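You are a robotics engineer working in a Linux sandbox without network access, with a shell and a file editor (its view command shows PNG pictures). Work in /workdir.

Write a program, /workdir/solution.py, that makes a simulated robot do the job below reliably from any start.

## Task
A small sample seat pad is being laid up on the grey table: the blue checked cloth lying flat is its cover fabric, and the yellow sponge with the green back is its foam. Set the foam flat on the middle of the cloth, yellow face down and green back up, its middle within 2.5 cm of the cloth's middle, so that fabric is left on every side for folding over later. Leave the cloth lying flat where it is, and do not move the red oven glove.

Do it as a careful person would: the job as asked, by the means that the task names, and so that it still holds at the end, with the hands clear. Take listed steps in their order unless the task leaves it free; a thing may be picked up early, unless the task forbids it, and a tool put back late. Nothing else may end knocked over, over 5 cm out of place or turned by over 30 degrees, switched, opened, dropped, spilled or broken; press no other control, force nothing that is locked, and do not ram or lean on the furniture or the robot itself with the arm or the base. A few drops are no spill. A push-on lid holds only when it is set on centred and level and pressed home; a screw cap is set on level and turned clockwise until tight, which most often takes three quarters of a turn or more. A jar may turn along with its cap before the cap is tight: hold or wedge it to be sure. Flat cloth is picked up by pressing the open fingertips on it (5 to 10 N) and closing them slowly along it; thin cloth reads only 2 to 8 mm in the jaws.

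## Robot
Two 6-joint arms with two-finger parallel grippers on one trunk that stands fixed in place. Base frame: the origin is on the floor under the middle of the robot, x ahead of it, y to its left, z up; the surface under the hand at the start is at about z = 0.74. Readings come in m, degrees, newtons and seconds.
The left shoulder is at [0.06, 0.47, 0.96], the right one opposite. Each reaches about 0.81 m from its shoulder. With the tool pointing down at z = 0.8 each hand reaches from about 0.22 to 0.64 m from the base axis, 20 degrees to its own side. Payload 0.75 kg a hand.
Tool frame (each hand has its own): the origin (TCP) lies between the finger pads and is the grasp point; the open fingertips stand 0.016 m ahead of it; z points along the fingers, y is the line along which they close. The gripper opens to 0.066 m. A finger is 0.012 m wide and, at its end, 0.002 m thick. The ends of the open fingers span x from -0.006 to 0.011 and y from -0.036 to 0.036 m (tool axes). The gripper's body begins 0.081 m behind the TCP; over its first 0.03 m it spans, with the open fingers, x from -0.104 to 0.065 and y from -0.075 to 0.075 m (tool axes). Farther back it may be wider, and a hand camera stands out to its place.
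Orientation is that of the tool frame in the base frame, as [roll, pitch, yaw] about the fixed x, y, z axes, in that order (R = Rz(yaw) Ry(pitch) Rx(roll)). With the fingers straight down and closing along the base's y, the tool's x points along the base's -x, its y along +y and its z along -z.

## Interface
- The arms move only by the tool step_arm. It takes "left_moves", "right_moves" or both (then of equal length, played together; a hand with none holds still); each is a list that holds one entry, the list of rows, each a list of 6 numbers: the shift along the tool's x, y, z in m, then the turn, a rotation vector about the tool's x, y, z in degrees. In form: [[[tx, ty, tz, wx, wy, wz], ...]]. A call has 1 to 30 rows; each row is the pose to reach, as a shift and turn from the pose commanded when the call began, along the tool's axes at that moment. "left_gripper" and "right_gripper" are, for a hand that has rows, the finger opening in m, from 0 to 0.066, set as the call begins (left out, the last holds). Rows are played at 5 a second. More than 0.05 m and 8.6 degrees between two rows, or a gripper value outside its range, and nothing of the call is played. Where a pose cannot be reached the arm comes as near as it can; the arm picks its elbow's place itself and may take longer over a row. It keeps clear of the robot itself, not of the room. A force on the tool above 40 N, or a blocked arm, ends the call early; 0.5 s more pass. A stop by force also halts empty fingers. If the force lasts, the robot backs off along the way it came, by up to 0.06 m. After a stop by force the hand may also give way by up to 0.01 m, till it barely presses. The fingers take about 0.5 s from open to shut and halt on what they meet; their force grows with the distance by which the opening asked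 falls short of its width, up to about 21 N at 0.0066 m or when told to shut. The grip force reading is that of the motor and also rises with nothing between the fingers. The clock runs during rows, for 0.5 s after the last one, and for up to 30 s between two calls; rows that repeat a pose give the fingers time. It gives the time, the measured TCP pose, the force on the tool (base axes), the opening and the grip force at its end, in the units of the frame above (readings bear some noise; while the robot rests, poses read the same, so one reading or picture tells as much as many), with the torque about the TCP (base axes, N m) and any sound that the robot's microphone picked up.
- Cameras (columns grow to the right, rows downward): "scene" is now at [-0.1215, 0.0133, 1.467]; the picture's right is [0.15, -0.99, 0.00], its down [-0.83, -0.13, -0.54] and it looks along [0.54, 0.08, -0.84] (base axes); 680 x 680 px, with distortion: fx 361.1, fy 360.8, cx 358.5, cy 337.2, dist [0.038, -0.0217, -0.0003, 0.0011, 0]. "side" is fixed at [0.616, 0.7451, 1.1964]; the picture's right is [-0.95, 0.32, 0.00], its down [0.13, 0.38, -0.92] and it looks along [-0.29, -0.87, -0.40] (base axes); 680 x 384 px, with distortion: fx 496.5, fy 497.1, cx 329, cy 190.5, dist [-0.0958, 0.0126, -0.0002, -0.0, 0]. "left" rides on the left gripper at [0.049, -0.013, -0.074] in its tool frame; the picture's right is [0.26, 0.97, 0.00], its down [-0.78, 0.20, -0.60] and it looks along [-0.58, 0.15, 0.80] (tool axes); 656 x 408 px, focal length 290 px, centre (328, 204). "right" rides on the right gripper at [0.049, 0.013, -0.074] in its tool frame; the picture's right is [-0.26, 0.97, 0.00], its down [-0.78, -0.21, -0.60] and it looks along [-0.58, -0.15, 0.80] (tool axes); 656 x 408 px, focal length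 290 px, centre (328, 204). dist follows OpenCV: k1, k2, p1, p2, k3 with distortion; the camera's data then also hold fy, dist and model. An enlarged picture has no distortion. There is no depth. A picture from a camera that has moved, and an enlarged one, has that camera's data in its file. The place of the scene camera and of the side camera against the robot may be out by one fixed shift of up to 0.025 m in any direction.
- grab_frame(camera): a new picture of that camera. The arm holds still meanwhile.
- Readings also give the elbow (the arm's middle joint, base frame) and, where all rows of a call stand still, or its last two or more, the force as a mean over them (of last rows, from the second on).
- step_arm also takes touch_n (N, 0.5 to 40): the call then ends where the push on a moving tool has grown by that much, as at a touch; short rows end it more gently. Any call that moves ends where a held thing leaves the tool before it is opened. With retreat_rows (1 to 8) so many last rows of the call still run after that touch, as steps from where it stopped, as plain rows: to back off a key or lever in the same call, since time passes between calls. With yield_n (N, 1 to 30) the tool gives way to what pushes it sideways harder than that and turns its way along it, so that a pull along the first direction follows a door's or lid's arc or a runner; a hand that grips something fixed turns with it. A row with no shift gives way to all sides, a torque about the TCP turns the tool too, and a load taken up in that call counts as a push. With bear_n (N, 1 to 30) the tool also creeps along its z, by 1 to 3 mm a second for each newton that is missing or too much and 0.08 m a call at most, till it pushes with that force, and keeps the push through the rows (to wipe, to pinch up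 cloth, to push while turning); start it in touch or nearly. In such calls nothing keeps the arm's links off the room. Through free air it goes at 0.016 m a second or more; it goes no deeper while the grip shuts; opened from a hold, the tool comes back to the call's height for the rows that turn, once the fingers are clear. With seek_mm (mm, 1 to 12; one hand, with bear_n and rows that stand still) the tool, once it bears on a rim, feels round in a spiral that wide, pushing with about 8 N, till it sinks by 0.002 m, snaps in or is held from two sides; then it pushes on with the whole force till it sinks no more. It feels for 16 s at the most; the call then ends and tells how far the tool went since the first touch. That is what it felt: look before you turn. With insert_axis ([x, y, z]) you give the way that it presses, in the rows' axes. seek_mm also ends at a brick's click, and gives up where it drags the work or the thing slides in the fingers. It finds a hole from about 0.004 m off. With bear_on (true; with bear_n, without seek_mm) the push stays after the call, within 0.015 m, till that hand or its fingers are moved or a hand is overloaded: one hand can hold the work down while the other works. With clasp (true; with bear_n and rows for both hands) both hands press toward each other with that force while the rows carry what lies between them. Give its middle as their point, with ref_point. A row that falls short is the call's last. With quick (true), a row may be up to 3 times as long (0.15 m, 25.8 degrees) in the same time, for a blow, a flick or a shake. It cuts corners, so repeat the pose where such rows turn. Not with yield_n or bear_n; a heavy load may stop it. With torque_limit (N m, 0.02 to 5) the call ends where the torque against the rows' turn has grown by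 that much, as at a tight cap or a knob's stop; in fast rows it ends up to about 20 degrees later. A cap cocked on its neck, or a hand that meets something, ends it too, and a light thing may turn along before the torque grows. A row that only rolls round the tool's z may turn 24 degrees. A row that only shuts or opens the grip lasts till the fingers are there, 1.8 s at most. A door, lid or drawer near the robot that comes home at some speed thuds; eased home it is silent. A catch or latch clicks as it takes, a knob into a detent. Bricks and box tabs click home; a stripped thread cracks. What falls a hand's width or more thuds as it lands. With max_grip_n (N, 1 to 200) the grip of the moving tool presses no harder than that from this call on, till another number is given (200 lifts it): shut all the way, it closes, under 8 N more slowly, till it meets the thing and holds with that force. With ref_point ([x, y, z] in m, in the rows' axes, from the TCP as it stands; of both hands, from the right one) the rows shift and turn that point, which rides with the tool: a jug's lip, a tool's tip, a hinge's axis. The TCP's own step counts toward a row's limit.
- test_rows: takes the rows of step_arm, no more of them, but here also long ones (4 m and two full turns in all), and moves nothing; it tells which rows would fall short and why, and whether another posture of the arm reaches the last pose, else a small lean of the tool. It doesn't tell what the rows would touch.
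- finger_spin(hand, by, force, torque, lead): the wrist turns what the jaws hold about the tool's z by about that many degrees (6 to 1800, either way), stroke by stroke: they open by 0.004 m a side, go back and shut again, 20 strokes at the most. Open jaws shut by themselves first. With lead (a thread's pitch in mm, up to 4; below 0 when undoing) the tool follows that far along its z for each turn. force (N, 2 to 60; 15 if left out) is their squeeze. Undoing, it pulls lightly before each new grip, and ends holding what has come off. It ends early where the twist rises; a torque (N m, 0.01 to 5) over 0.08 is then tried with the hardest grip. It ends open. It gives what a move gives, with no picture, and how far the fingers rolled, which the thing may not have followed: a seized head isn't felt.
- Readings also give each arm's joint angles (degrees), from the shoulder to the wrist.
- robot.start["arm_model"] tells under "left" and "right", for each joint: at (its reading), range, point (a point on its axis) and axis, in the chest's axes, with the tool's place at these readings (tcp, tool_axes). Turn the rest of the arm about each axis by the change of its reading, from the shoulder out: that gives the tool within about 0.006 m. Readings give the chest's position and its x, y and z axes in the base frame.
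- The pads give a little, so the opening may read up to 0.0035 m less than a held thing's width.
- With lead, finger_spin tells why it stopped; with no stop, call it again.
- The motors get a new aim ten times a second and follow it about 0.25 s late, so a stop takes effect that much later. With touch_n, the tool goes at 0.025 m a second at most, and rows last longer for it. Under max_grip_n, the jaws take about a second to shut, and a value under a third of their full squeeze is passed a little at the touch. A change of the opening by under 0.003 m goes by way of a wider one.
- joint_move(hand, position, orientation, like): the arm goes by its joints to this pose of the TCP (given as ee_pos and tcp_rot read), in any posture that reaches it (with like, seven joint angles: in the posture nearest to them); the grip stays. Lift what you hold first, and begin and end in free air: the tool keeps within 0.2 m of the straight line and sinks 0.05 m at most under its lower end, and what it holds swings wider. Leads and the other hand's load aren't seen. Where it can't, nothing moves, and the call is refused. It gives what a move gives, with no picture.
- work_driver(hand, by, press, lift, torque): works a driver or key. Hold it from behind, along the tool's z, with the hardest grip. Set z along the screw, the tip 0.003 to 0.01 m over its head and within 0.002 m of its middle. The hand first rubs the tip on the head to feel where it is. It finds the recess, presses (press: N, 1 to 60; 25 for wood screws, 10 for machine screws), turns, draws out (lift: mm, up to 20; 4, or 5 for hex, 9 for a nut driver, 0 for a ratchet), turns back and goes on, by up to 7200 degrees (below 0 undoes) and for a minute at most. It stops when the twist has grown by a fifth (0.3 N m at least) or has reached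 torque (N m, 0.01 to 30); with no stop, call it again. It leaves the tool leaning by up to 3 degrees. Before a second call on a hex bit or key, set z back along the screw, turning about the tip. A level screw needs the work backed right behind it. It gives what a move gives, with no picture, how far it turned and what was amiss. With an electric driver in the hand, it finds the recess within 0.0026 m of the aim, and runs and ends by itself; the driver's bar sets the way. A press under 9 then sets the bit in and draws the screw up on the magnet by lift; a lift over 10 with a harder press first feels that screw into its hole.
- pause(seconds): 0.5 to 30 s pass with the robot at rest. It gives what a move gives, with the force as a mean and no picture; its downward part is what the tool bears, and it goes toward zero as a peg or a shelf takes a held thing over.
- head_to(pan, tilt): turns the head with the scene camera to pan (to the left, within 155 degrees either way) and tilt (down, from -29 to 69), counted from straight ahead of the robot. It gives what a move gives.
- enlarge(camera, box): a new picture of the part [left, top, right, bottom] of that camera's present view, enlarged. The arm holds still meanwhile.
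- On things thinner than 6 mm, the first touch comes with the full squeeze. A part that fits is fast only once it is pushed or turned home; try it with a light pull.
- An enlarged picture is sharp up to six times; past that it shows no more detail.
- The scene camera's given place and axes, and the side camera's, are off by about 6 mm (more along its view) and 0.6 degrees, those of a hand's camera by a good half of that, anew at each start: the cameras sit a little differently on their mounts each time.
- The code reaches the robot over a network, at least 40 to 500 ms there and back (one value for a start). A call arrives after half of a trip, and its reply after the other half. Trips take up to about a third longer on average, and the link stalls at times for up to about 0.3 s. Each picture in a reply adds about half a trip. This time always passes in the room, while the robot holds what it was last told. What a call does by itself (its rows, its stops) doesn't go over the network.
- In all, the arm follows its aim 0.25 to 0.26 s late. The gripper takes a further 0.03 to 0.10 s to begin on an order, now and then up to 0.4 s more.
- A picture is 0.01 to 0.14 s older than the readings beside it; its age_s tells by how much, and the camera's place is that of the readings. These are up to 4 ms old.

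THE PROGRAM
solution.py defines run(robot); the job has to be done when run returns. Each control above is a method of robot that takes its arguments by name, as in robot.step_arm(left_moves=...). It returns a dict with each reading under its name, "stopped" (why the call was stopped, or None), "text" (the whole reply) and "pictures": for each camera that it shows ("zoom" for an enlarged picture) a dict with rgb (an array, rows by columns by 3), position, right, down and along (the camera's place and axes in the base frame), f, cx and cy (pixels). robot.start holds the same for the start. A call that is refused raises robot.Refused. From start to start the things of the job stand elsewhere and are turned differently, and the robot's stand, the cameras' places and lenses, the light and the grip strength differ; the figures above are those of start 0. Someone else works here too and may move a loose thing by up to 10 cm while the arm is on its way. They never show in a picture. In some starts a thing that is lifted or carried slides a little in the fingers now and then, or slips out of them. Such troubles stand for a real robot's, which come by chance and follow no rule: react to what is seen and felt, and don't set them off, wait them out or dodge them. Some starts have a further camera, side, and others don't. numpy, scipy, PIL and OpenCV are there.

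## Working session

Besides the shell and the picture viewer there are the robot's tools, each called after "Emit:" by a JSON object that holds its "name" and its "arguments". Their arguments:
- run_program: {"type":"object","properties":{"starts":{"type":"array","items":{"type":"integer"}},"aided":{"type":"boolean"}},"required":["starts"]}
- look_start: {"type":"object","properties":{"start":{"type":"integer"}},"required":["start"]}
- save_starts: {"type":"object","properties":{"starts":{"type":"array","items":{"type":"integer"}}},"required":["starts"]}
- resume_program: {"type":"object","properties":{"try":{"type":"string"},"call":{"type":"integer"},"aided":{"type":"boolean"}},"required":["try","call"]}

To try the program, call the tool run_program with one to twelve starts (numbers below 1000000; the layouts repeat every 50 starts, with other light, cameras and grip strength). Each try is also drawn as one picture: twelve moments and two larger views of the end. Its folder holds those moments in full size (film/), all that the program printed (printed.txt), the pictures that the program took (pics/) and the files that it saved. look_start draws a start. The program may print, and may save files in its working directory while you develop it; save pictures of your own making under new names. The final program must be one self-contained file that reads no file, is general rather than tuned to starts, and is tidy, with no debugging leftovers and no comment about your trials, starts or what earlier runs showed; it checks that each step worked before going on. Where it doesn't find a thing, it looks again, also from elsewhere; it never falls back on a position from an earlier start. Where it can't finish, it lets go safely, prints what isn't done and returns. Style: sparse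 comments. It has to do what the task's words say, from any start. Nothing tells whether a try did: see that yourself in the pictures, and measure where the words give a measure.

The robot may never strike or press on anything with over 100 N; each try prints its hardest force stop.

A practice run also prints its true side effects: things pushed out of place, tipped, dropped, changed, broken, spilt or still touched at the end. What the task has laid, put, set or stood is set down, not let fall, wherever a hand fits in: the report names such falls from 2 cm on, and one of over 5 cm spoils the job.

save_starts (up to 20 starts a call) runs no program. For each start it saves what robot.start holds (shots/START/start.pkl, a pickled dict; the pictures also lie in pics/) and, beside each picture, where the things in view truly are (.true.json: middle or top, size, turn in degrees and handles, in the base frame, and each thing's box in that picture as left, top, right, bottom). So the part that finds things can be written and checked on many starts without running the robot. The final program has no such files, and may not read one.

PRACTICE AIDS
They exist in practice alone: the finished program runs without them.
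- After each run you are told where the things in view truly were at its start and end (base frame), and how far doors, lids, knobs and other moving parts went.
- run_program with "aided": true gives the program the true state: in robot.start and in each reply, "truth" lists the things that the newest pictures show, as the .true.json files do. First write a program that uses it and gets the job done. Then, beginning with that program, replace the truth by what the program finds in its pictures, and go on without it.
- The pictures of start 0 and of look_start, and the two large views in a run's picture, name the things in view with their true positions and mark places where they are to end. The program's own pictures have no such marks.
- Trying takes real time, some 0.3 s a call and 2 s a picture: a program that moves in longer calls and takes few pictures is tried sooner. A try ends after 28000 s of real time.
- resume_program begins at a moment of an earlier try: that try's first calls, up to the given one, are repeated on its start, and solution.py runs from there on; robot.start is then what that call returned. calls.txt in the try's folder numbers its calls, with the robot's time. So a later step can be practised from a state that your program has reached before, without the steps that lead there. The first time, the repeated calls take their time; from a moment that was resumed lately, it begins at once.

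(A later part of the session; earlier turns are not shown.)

Emit:
{"name": "run_program", "arguments": {"starts": [0], "aided": true}}

```text
start 0: the program ran to its end; ended at 22 s after 20 calls; force stops 0; side effects: sponge is still touched; picture: runs/005_start0/film.png
truly, at the start (base frame, m): sponge middle [0.299, 0.03, 0.756]; staff table top [0.43, -0.225, 0.74], turned 90.0 degrees; tea towel middle [0.37, -0.152, 0.743], its own corners [[0.537, -0.266, 0.741], [0.535, -0.261, 0.743], [0.528, -0.262, 0.744], [0.524, -0.262, 0.746]], 26% lying open; oven glove middle [0.568, 0.08, 0.754], turned 90.0 degrees
truly, at the end (base frame, m): sponge middle [0.296, 0.034, 0.771]; staff table top [0.43, -0.225, 0.74], turned 90.0 degrees; tea towel middle [0.37, -0.152, 0.743], its own corners [[0.537, -0.266, 0.741], [0.535, -0.261, 0.743], [0.528, -0.262, 0.744], [0.524, -0.262, 0.746]], 26% lying open; oven glove middle [0.568, 0.08, 0.754], turned 90.0 degrees
0.266, 0.741], [0.535, -0.261, 0.743], [0.528, -0.262, 0.744], [0.524, -0.262, 0.746]], 'lies_open': 0.26}
[17.9] grip left p[0.2985, 0.0298, 0.7645] r[-179.8, 0.2, 89.5] F[1.6, -1.5, 1.7] w0.0495 g4.2 stop=stopped in row 5 (left hand): the held thing left the tool; the commanded pose is now the measured one
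     sponge {'centre': [0.299, 0.03, 0.756], 'corners': [[0.269, 0.074, 0.743], [0.269, -0.015, 0.743], [0.329, -0.015, 0.769], [0.329, 0.073, 0.743]], 'top_z': 0.772}
     tea towel {'centre': [0.37, -0.152, 0.743], 'corners': [[0.204, -0.034, 0.741], [0.206, -0.262, 0.742], [0.537, -0.266, 0.741], [0.532, -0.035, 0.741]], 'top_z': 0.756, 'own_corners': [[0.537, -0.266, 0.741], [0.535, -0.261, 0.743], [0.528, -0.262, 0.744], [0.524, -0.262, 0.746]], 'lies_open': 0.26}
[20.7]  ->[0.2985 0.0298 0.7945] left p[0.2964, 0.0333, 0.7813] r[-179.2, -0.7, 89.5] F[5.4, -7.9, -7.9] w0.0468 g4.8 stop=None
     sponge {'centre': [0.296, 0.033, 0.771], 'corners': [[0.266, 0.078, 0.759], [0.265, -0.01, 0.757], [0.326, -0.012, 0.783], [0.327, 0.076, 0.759]], 'top_z': 0.788}
     tea towel {'centre': [0.37, -0.152, 0.743], 'corners': [[0.204, -0.034, 0.741], [0.206, -0.262, 0.742], [0.537, -0.266, 0.741], [0.532, -0.035, 0.741]], 'top_z': 0.756, 'own_corners': [[0.537, -0.266, 0.741], [0.535, -0.261, 0.743], [0.528, -0.262, 0.744], [0.524, -0.262, 0.746]], 'lies_open': 0.26}
{'stopped': None, 'text': 'left hand would fall short: row 1 (row 1: joint 2 at its end (1 is at the shoulder); short by 0.096 m and 0.0 degrees; no clear posture reaches the last pose from here)', 'left hand would fall short': 'row 1 (row 1: joint 2 at its end (1 is at the shoulder); short by 0.096 m and 0.0 degrees; no clear posture reaches the last pose from here)', 'truth': [{'name': 'sponge', 'centre': [0.296, 0.034, 0.771], 'corners': [[0.266, 0.078, 0.759], [0.265, -0.01, 0.758], [0.326, -0.012, 0.783], [0.327, 0.077, 0.759]], 'top_z': 0.788}, {'name': 'staff table', 'top': [0.43, -0.225, 0.74], 'size': [1.0, 0.56], 'yaw': 90.0}, {'name': 'tea towel', 'centre': [0.37, -0.152, 0.743], 'corners': [[0.204, -0.034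, 0.741], [0.206, -0.262, 0.742], [0.537, -0.266, 0.741], [0.532, -0.035, 0.741]], 'top_z': 0.756, 'own_corners': [[0.537, -0.266, 0.741], [0.535, -0.261, 0.743], [0.528, -0.262, 0.744], [0.524, -0.262, 0.746]], 'lies_open': 0.26}, {'name': 'oven glove', 'centre': [0.568, 0.08, 0.754], 'size': [0.292, 0.18, 0.028], 'yaw': 90.0, 'tilt': 0, 'foot_top_z': [0.74, 0.768]}], 'pictures': {}}
```

```bash
cd /workdir; grep -v "tea towel" runs/005_start0/printed.txt | cut -c1-600; ls runs/005_start0 runs/005_start0/pics; cat runs/005_start0/calls.txt | cut -c1-200
cat > dev/mont.py <<'E'
import sys,glob,cv2,numpy as np,os
W=int(os.environ.get('W',500));C=int(os.environ.get('C',4));H=int(os.environ.get('H',W*0.75))
fs=sys.argv[1:];ims=[]
for f in fs:
    im=cv2.imread(f);k=min(W/im.shape[1],H/im.shape[0]);im=cv2.resize(im,None,fx=k,fy=k,interpolation=cv2.INTER_AREA)
    o=np.zeros((H,W,3),'uint8');o[:im.shape[0],:im.shape[1]]=im[:H,:W]
    cv2.putText(o,(f.split('/')[1].split('_')[-1]+' ' if f.startswith('runs') else '')+os.path.basename(f)[:-4],(5,18),0,.55,(0,255,255),2);ims.append(o)
while len(ims)%C:ims.append(ims[0]*0)
cv2.imwrite('/workdir/dev/m.jpg',np.vstack([np.hstack(ims[i:i+C]) for i in range(0,len(ims),C)]))
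E
python3 dev/mont.py runs/005_start0/pics/*_{left,zoom}.png
```

```text
<class 'list'>
[3.5]  ->[0.299 0.03  0.906] left p[0.2999, 0.0305, 0.8988] r[-179.6, -0.7, 90.1] F[9.9, -16.7, 1.8] w0.0656 g0.0 stop=None
time_s: 3.5
left_ee_pos: [0.2999, 0.0305, 0.8988]
left_tcp_rot: [-179.6, -0.7, 90.1]
left_ft_force: [9.9, -16.7, 1.8]
left_moment: [0.33, 0.1, 0.01]
left_gripper_width: 0.0656
left_gripper_force: 0.0
left_joint angles: [61.4, 33.3, 0.0, 72.1, 0.0, 75.5, -28.6]
left_elbow: [0.163, 0.281, 1.1745]
right_ee_pos: [0.4313, -0.3396, 0.9693]
right_tcp_rot: [-179.7, -0.6, -179.9]
right_ft_force: [-3.2, -0.8, -1.5]
right_moment: [0.2, -0.18, -0.01]
right_gripper_width: 0.0661
right_gripper_force: 0.0
right_joint angles: [19.4, 9.1, 0.0, 95.9, -0.1, 75.7, 19.2]
right_elbow: [0.1585, -0.4351, 1.2477]
left joints allow a turn about the tool's z of: [140.0, -200.0]
chest position: [-0.0002, 0.0001, 0.96]
chest axes: [[1.0, 0.0, 0.0], [0.0, 1.0, 0.0], [0.0, 0.0, 1.0]]
head pan, tilt: [8.8, 57.1] [] ['stopped', 'text', 'time_s', 'left_ee_pos', 'left_tcp_rot', 'left_ft_force', 'left_moment', 'left_gripper_width', 'left_gripper_force', 'left_joint angles', 'left_elbow', 'right_ee_pos', 'right_tcp_rot', 'right_ft_force', 'right_moment', 'right_gripper_width', 'right_gripper_force', 'right_joint angles', 'right_elbow', "left joints allow a turn about the tool's z of", 'chest position', 'chest axes', 'head pan, tilt', 'truth', 'pictures']
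[4.8]  ->[0.299 0.03  0.906] left p[0.2994, 0.031, 0.9013] r[-179.6, -0.7, 90.1] F[7.3, -11.3, -3.9] w0.0656 g0.2 stop=None
taken ['stopped', 'text', 'taken', 'truth', 'pictures']
[6.8]  ->[0.299 0.03  0.836] left p[0.3002, 0.0256, 0.8561] r[178.8, 2.2, 89.9] F[2.2, -3.3, 6.0] w0.0656 g0.1 stop=None
[8.7]  ->[0.299 0.03  0.801] left p[0.2992, 0.0289, 0.8019] r[179.8, -0.1, 90.0] F[1.0, -3.3, 5.4] w0.0656 g0.0 stop=None
[9.9]  ->[0.299 0.03  0.801] left p[0.2988, 0.0298, 0.7989] r[179.9, -0.2, 90.0] F[2.3, -5.2, 3.9] w0.0656 g0.0 stop=None
2.94 times; it has an f, cx and cy of its own {'position': array([0.616 , 0.7451, 1.1964]), 'right': array([-0.947 ,  0.3214,  0.    ]), 'down': array([ 0.1279,  0.377 , -0.9173]), 'along': array([-0.2948, -0.8687, -0.3981]), 'f': 1458.8, 'cx': 233.0, 'cy': 30.7, 'age_s': 0.04, 'rgb': (385, 680, 3)}
[14.2]  ->[0.299 0.03  0.764] left p[0.2991, 0.0295, 0.7663] r[179.8, 0.0, 90.0] F[1.7, -3.9, 3.9] w0.0656 g0.0 stop=None
     sponge {'centre': [0.299, 0.03, 0.756], 'corners': [[0.269, 0.075, 0.743], [0.269, -0.015, 0.743], [0.329, -0.015, 0.743], [0.329, 0.075, 0.769]], 'top_z': 0.772}
[17.9] grip left p[0.2985, 0.0298, 0.7645] r[-179.8, 0.2, 89.5] F[1.6, -1.5, 1.7] w0.0495 g4.2 stop=stopped in row 5 (left hand): the held thing left the tool; the commanded pose is now the measured one
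     sponge {'centre': [0.299, 0.03, 0.756], 'corners': [[0.269, 0.074, 0.743], [0.269, -0.015, 0.743], [0.329, -0.015, 0.769], [0.329, 0.073, 0.743]], 'top_z': 0.772}
[20.7]  ->[0.2985 0.0298 0.7945] left p[0.2964, 0.0333, 0.7813] r[-179.2, -0.7, 89.5] F[5.4, -7.9, -7.9] w0.0468 g4.8 stop=None
     sponge {'centre': [0.296, 0.033, 0.771], 'corners': [[0.266, 0.078, 0.759], [0.265, -0.01, 0.757], [0.326, -0.012, 0.783], [0.327, 0.076, 0.759]], 'top_z': 0.788}
runs/005_start0:
calls.txt
film
film.png
pics
printed.txt
snap01_left.pkl
snap02_left.pkl
snap03_left.pkl
snap04_side.pkl
snap05_scene.pkl
snap06_left.pkl
snap07_side.pkl
snap08_left.pkl
snap09_side.pkl
snap10_left.pkl
snap11_side.pkl
solution.py

runs/005_start0/pics:
000_left.json
000_left.png
000_right.json
000_right.png
000_scene.json
000_scene.png
000_side.json
000_side.png
003_left.json
003_left.png
006_left.json
006_left.png
009_left.json
009_left.png
011_zoom.json
011_zoom.png
012_zoom.json
012_zoom.png
014_left.json
014_left.png
015_zoom.json
015_zoom.png
018_left.json
018_left.png
019_zoom.json
019_zoom.png
021_left.json
021_left.png
022_zoom.json
022_zoom.png
1 3.5 s step_arm
2 4.8 s step_arm
3 5.1 s grab_frame
4 6.8 s step_arm
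5 7.1 s grab_frame
6 8.7 s step_arm
7 9.9 s step_arm
8 10.2 s grab_frame
9 10.7 s enlarge
10 11.2 s enlarge
11 14.2 s step_arm
12 14.4 s grab_frame
13 14.9 s enlarge
14 17.9 s step_arm
15 18.2 s grab_frame
16 18.7 s enlarge
17 20.7 s step_arm
18 21.0 s grab_frame
19 21.4 s enlarge
20 21.9 s test_rows
```

View /workdir/dev/m.jpg

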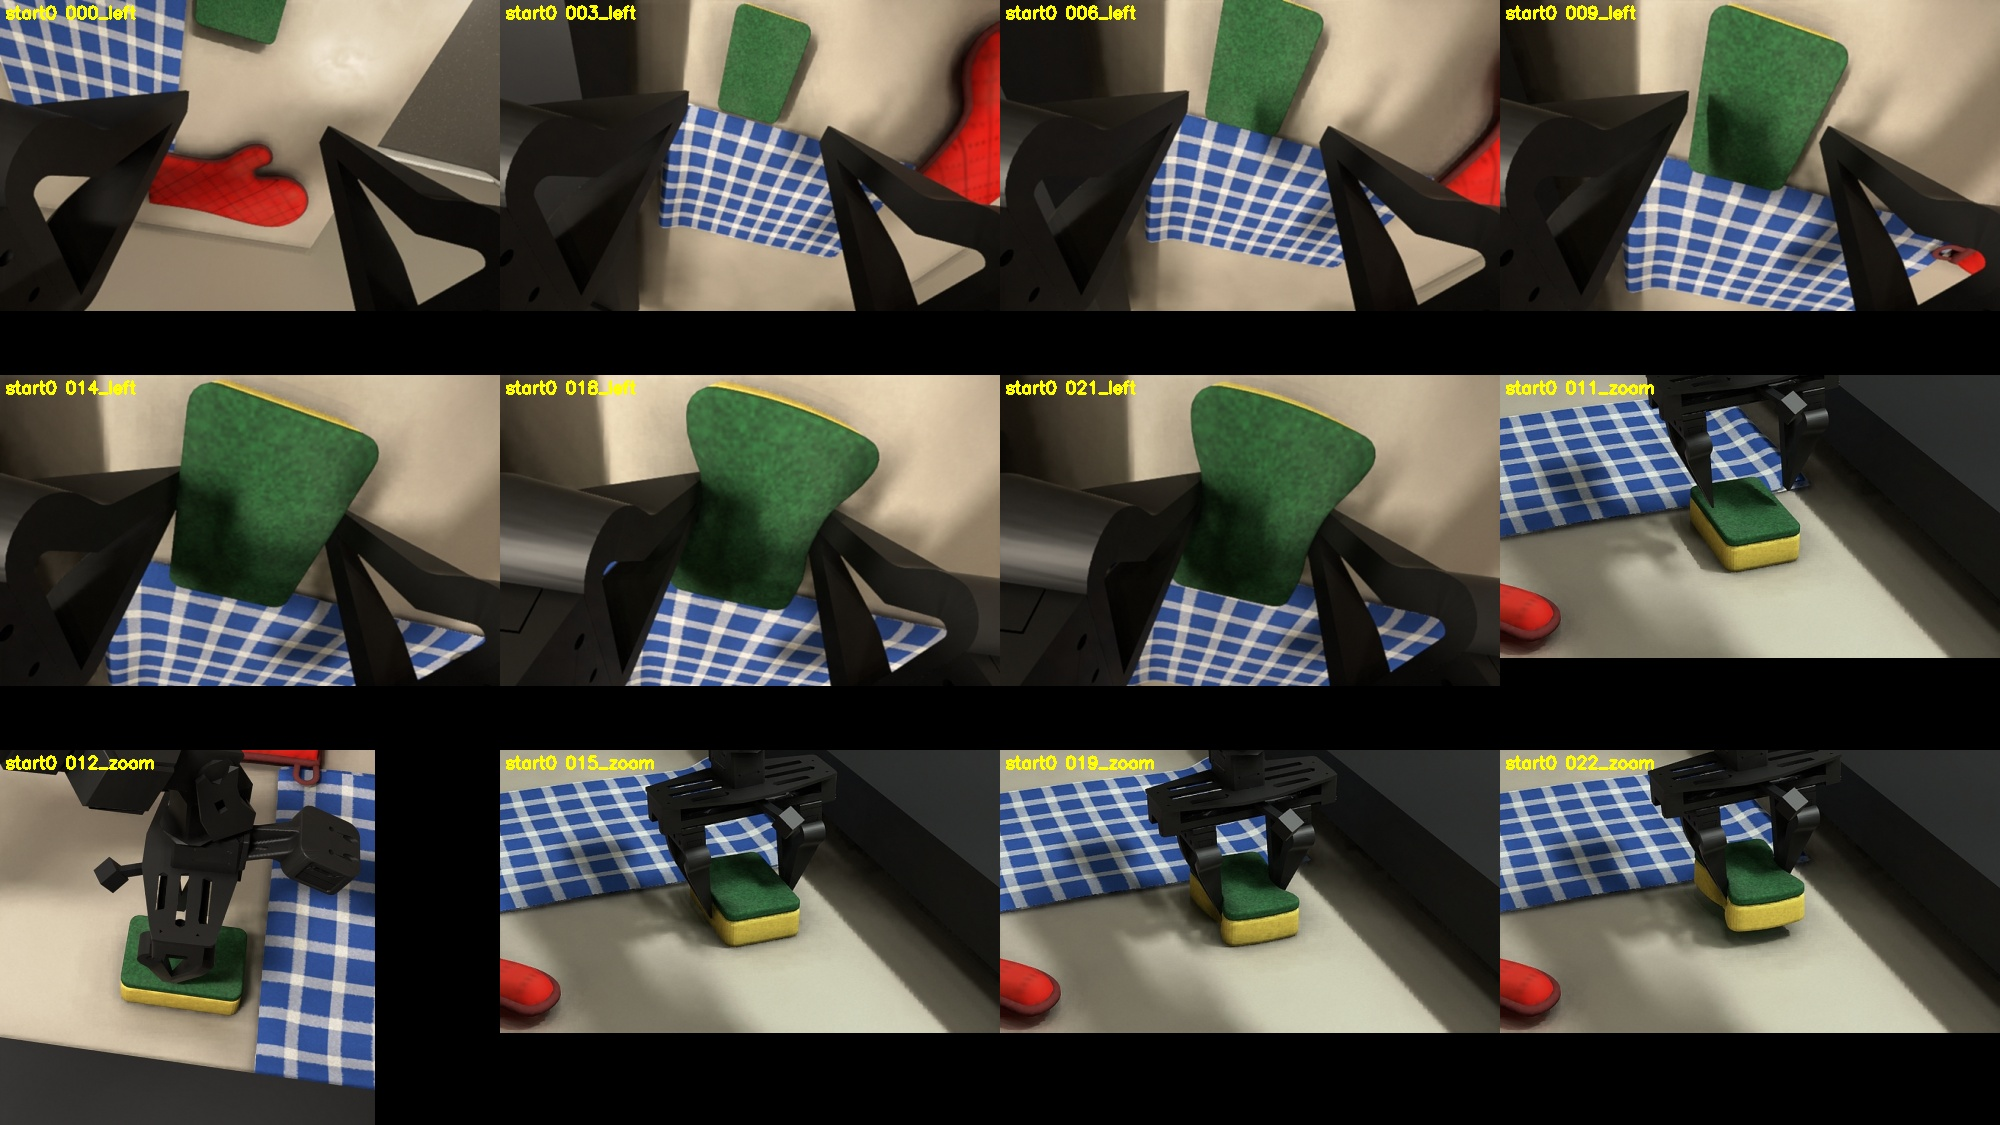

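```bash
cd /workdir && cat > dev/tips.py <<'E'
import pickle,glob,numpy as np,cv2
ss=sorted(int(p.split('/')[1]) for p in glob.glob('shots/*/start.pkl'))
rows=[]
for h in ['left','right']:
  for g in (ss[0:4],ss[4:8]):
    r=[]
    for s in g:
        d=pickle.load(open(f'shots/{s}/start.pkl','rb'))
        im=d['pictures'][h]['rgb'][90:240,190:470,::-1]
        im=(255*(im/255.)**.6).astype('uint8')
        r.append(cv2.resize(im,None,fx=1.8,fy=1.8,interpolation=cv2.INTER_CUBIC))
    rows.append(np.hstack(r))
cv2.imwrite('dev/m.jpg',np.vstack(rows))
import collections
c=collections.Counter()
for s in ss:
    d=pickle.load(open(f'shots/{s}/start.pkl','rb'))
    for k,p in d['pictures'].items(): c[(k,p['rgb'].shape,p.get('model'),round(p['f'],-1) if k in('left','right') else 0)]+=1
print(c)
E
python3 dev/tips.py
```

```text
Counter({('scene', (680, 680, 3), 'radial', 0): 60, ('right', (408, 656, 3), None, 290.0): 60, ('left', (408, 656, 3), None, 290.0): 60, ('side', (384, 680, 3), 'radial', 0): 60})
```

View /workdir/dev/m.jpg

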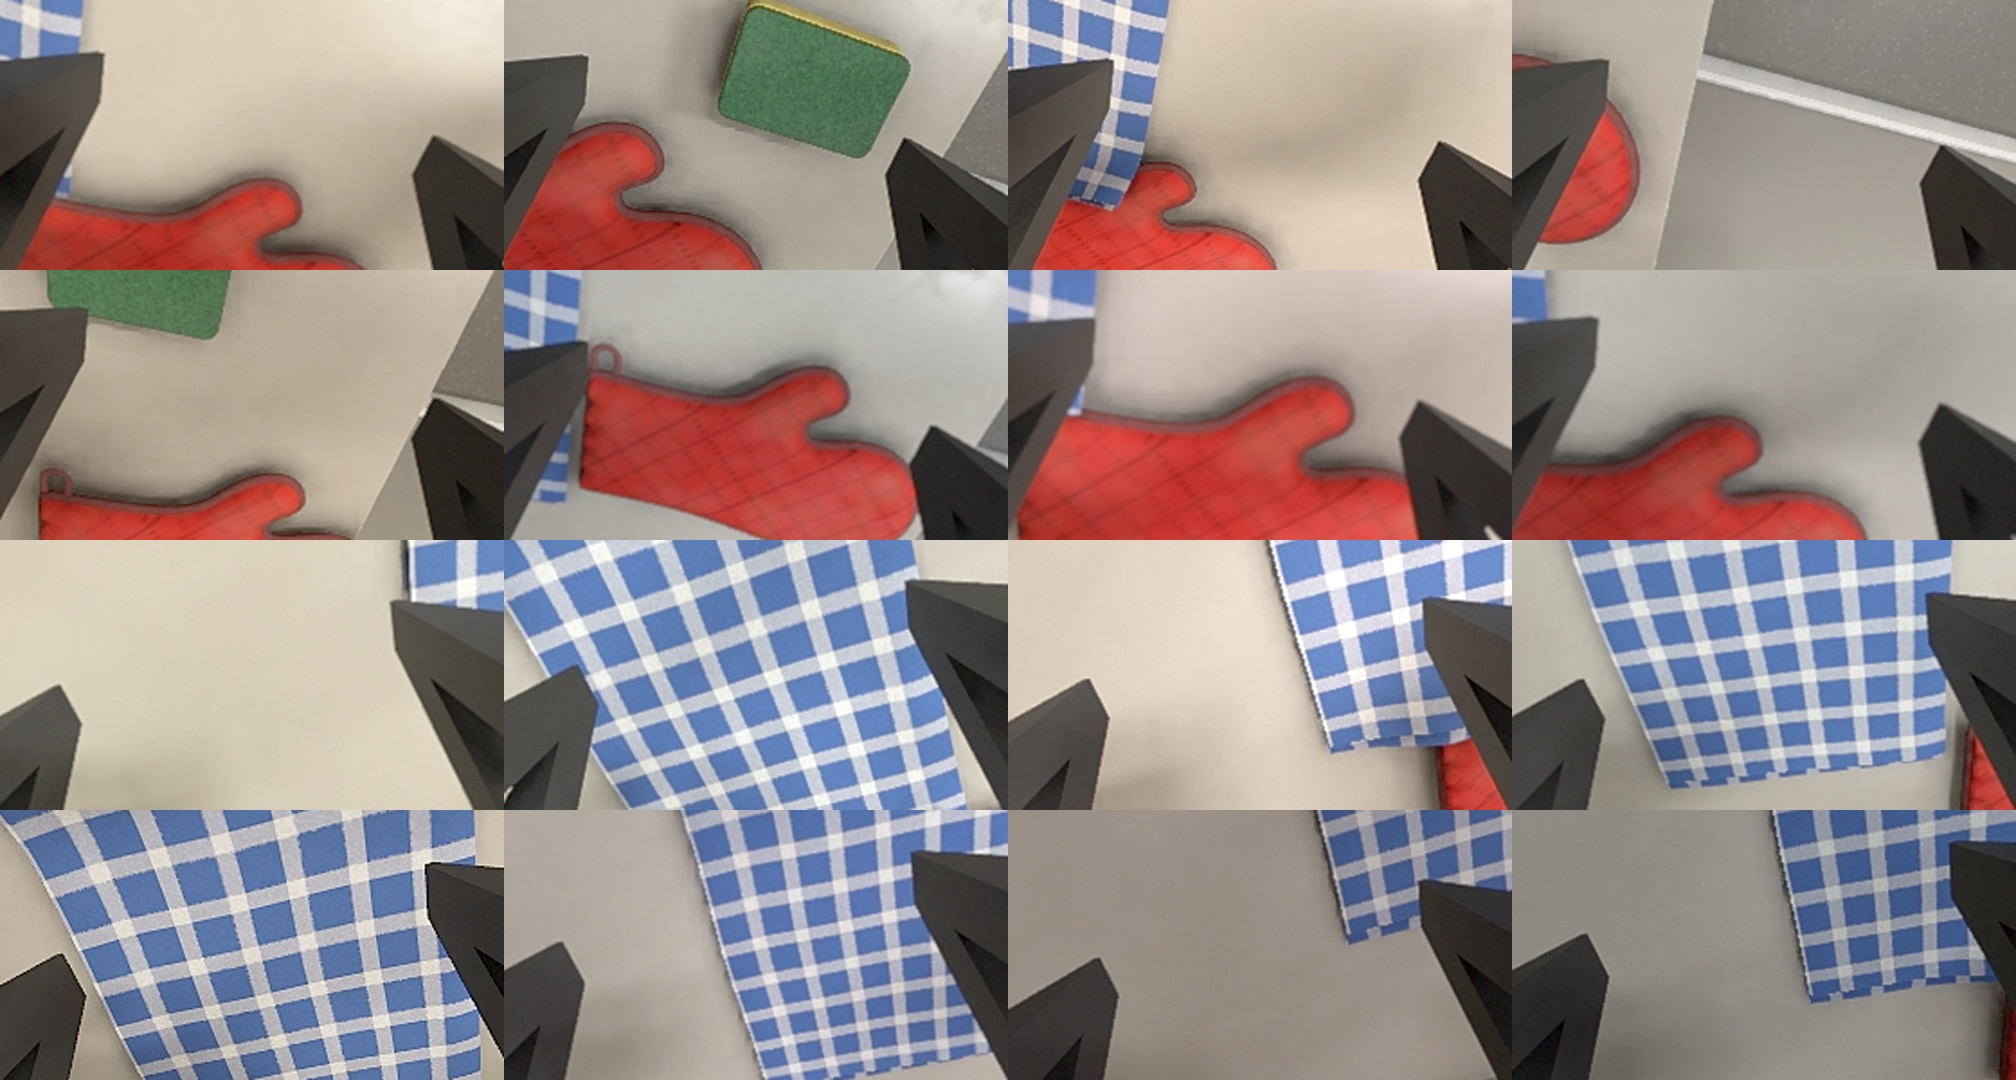

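```bash
cd /workdir && cat > dev/tips2.py <<'E'
import pickle,glob,numpy as np,cv2
from scipy.spatial.transform import Rotation as Rot
from scipy import ndimage
np.set_printoptions(precision=4,suppress=True,linewidth=200)
ss=sorted(int(p.split('/')[1]) for p in glob.glob('shots/*/start.pkl'))
T={'near':np.array([[200,123.5],[247.2,119.4],[245.6,142.8],[220,190.5]]),'far':np.array([[469.4,191.7],[431,165.6],[419.4,186.7],[430.6,240]])}
def match(rgb,poly):
    g=np.log(cv2.GaussianBlur(rgb.max(2).astype('float32'),(0,0),.8)+15)
    c=poly.mean(0);P=[];N=[]
    for a,b in zip(poly[:-1],poly[1:]):
        t=(b-a)/np.linalg.norm(b-a);n=np.array([t[1],-t[0]]);n*=np.sign(n@(a-c))
        for k in np.linspace(.1,.9,16):P.append(a+k*(b-a));N.append(n)
    P=np.array(P);N=np.array(N)
    sh=np.stack(np.meshgrid(*[np.arange(-28,28.1,.5)]*2),-1).reshape(-1,1,2)
    f=lambda q:ndimage.map_coordinates(g,[q[...,1],q[...,0]],order=1,mode='nearest')
    sc=np.sqrt(np.clip(f(P+1.2*N+sh)-f(P-1.2*N+sh),0,None)).mean(1)
    return sh[sc.argmax(),0],sc.max()
out={}
for h in ['left','right']:
    S=[];cam=[];W=[]
    for s in ss:
        d=pickle.load(open(f'shots/{s}/start.pkl','rb'));p=d['pictures'][h]
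        im=p['rgb'] if h=='left' else p['rgb'][:,::-1]
        a,b=match(im,T['near']),match(im,T['far']);S.append(np.r_[a[0],b[0],a[1],b[1]])
        R=Rot.from_euler('xyz',d[h+'_tcp_rot'],degrees=True).as_matrix()
        cam.append([R.T@(p['position']-d[h+'_ee_pos']),R.T@p['right'],R.T@p['down'],R.T@p['along']]);W.append(d[h+'_gripper_width'])
    S=np.array(S);print(h,S.mean(0),S.std(0),S.min(0),S.max(0),np.std(S[:,:2]-S[:,2:4],0),np.mean(W),np.std(W));print(np.mean(cam,0),np.std(cam,0)[0])
    o,r,dn,al=np.mean(cam,0)
    for k,j in(('near',0),('far',2)):
        uv=T[k]+S[:,j:j+2].mean(0)
        if h=='right':uv[:,0]=655-uv[:,0]
        ray=(uv[:,:1]+.5-328)/290.4*r+(uv[:,1:]+.5-204)/290.4*dn+al
        print(k,'z=.016',o+ray[1:3]*(.016-o[2])/ray[1:3,2:])
        y=.034*np.sign(ray[1,1]);print(k,'y',o+ray*(y-o[1])/ray[:,1:2])
E
python3 dev/tips2.py
```

```text
left [-13.4333  -3.05    -6.25    -0.075    0.7492   0.9098] [7.995  6.9454 6.1084 5.681  0.0898 0.0621] [-28.     -21.     -19.5    -11.       0.424    0.7694] [ 5.     14.     10.     14.      0.9208  1.027 ] [6.8221 3.5747] 0.066015 0.0001435560285509928
[[ 0.0485 -0.0129 -0.0743]
 [ 0.2559  0.9667 -0.    ]
 [-0.7757  0.2054 -0.5968]
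 [-0.5769  0.1528  0.8024]] [0.0003 0.0003 0.0003]
near z=.016 [[ 0.0092 -0.0332  0.016 ]
 [ 0.001  -0.0332  0.016 ]]
near y [[ 0.0215 -0.034  -0.0195]
 [ 0.0077 -0.034   0.0195]
 [-0.0009 -0.034   0.0197]
 [-0.0033 -0.034  -0.0068]]
far z=.016 [[ 0.0085  0.0332  0.016 ]
 [-0.0007  0.0331  0.016 ]]
far y [[ 0.015   0.034  -0.0093]
 [ 0.0079  0.034   0.0175]
 [-0.0017  0.034   0.0178]
 [-0.0066  0.034  -0.0062]]
right [-11.8583  -0.2917  -5.6333   0.1333   0.8407   0.7763] [7.4005 6.9187 6.6244 5.0989 0.0831 0.0674] [-28.     -13.     -19.      -9.5      0.5167   0.6364] [ 5.     14.     16.     12.5     1.0211  0.932 ] [7.5163 3.588 ] 0.06600166666666667 0.00014661931053658173
[[ 0.0485  0.0129 -0.0734]
 [-0.2562  0.9666  0.    ]
 [-0.7755 -0.2055 -0.5969]
 [-0.577  -0.1529  0.8023]] [0.0003 0.0002 0.0004]
near z=.016 [[0.0089 0.0324 0.016 ]
 [0.0007 0.0324 0.016 ]]
near y [[ 0.0206  0.034  -0.0178]
 [ 0.0057  0.034   0.0231]
 [-0.0033  0.034   0.0235]
 [-0.0053  0.034  -0.0043]]
far z=.016 [[ 0.0089 -0.033   0.016 ]
 [-0.0002 -0.0329  0.016 ]]
far y [[ 0.0152 -0.034  -0.0086]
 [ 0.0081 -0.034   0.0179]
 [-0.0014 -0.034   0.0182]
 [-0.0063 -0.034  -0.0056]]
```

```bash
cd /workdir && cat > dev/col.py <<'E'
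import pickle,glob,json,numpy as np,cv2
np.set_printoptions(precision=1,suppress=True,linewidth=200)
ss=sorted(int(p.split('/')[1]) for p in glob.glob('shots/*/start.pkl'))
def bal(rgb):
    im=cv2.GaussianBlur(rgb,(0,0),.8).astype('float32');px=im[::4,::4].reshape(-1,3)
    lo=px.min(1);pale=px[(lo>.5*px.max(1))&(lo>.6*np.percentile(lo,95))]
    w=np.median(pale,0)
    return cv2.cvtColor(im/w,cv2.COLOR_RGB2HSV),w
H=np.zeros((2,3,100,360))
ws=[]
for s in ss:
    d=pickle.load(open(f'shots/{s}/start.pkl','rb'))
    for c,p in d['pictures'].items():
        hsv,w=bal(p['rgb']);ws.append(w)
        t=json.load(open(f'shots/{s}/pics/000_{c}.true.json'))
        lab=np.zeros(hsv.shape[:2],int)
        for n,k in(('tea towel',1),('sponge',2)):
          for x in t['things']:
            if x['name']==n:b=np.maximum(np.array(x['box'])+[-8,-8,8,8],0);lab[b[1]:b[3],b[0]:b[2]]=k
        for k in range(3):
            q=hsv[lab==k]
            H[0,k]+=np.histogram2d(q[:,1],q[:,0],(100,360),((0,1),(0,360)))[0]
            H[1,k]+=np.histogram2d(q[:,1]*q[:,2],q[:,0],(100,360),((0,1),(0,360)))[0]
print(np.min(ws,0),np.max(ws,0))
im=np.vstack([np.log1p(h).transpose(1,2,0)[:,:,[1,2,0]] for h in H]);im=np.clip(im*35,0,255).astype('uint8')
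im=cv2.resize(im,None,fx=4,fy=4,interpolation=0);im[::40]=70;im[:,::120]=70
cv2.imwrite('dev/m.jpg',im)
E
python3 dev/col.py
```

```text
Traceback (most recent call last):
  File "/workdir/dev/col.py", line 19, in <module>
    if x['name']==n:b=np.maximum(np.array(x['box'])+[-8,-8,8,8],0);lab[b[1]:b[3],b[0]:b[2]]=k
                                          ~^^^^^^^
KeyError: 'box'
```

View /workdir/dev/m.jpg

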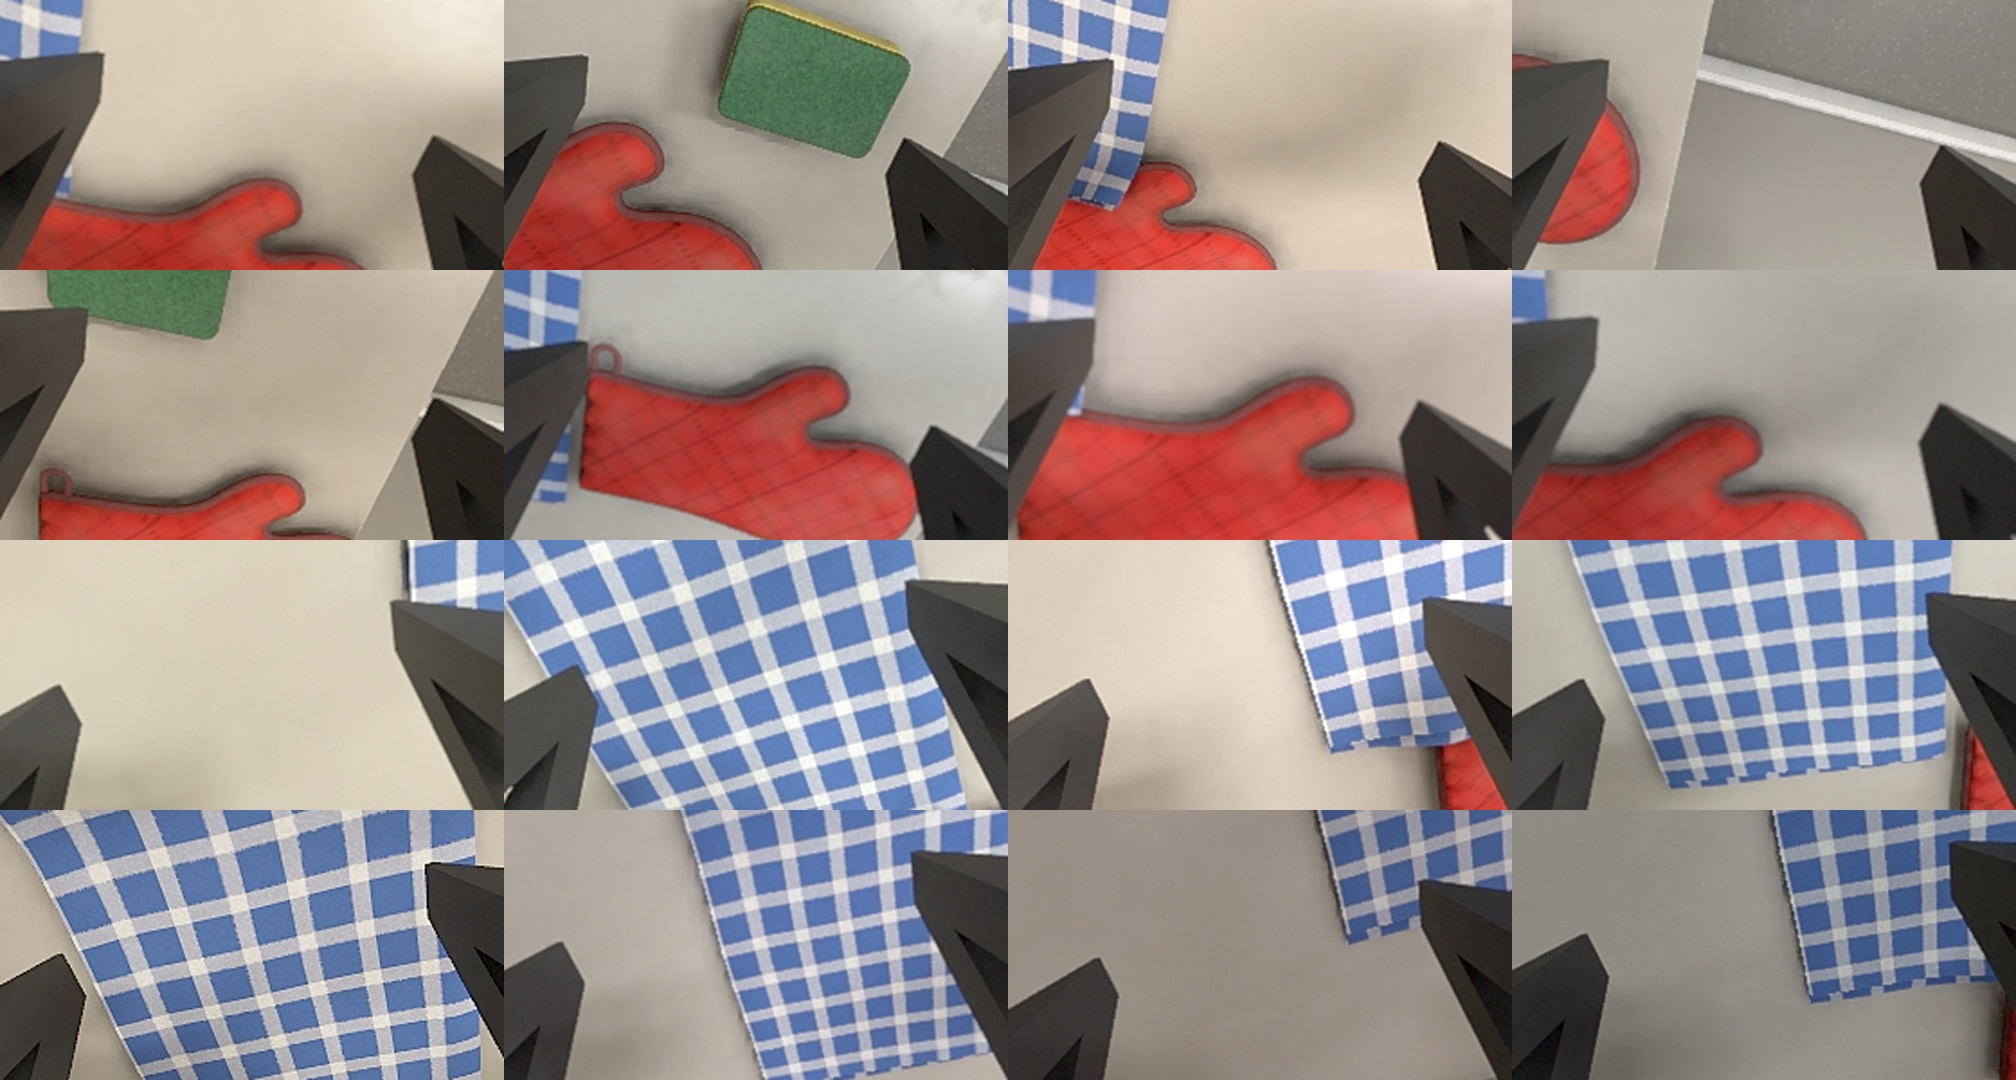

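```bash
cd /workdir && sed -i "s/if x\['name'\]==n:/if x['name']==n and 'box' in x:/" dev/col.py && python3 dev/col.py
```

```text
[93. 89. 81.] [199. 188. 169.]
```

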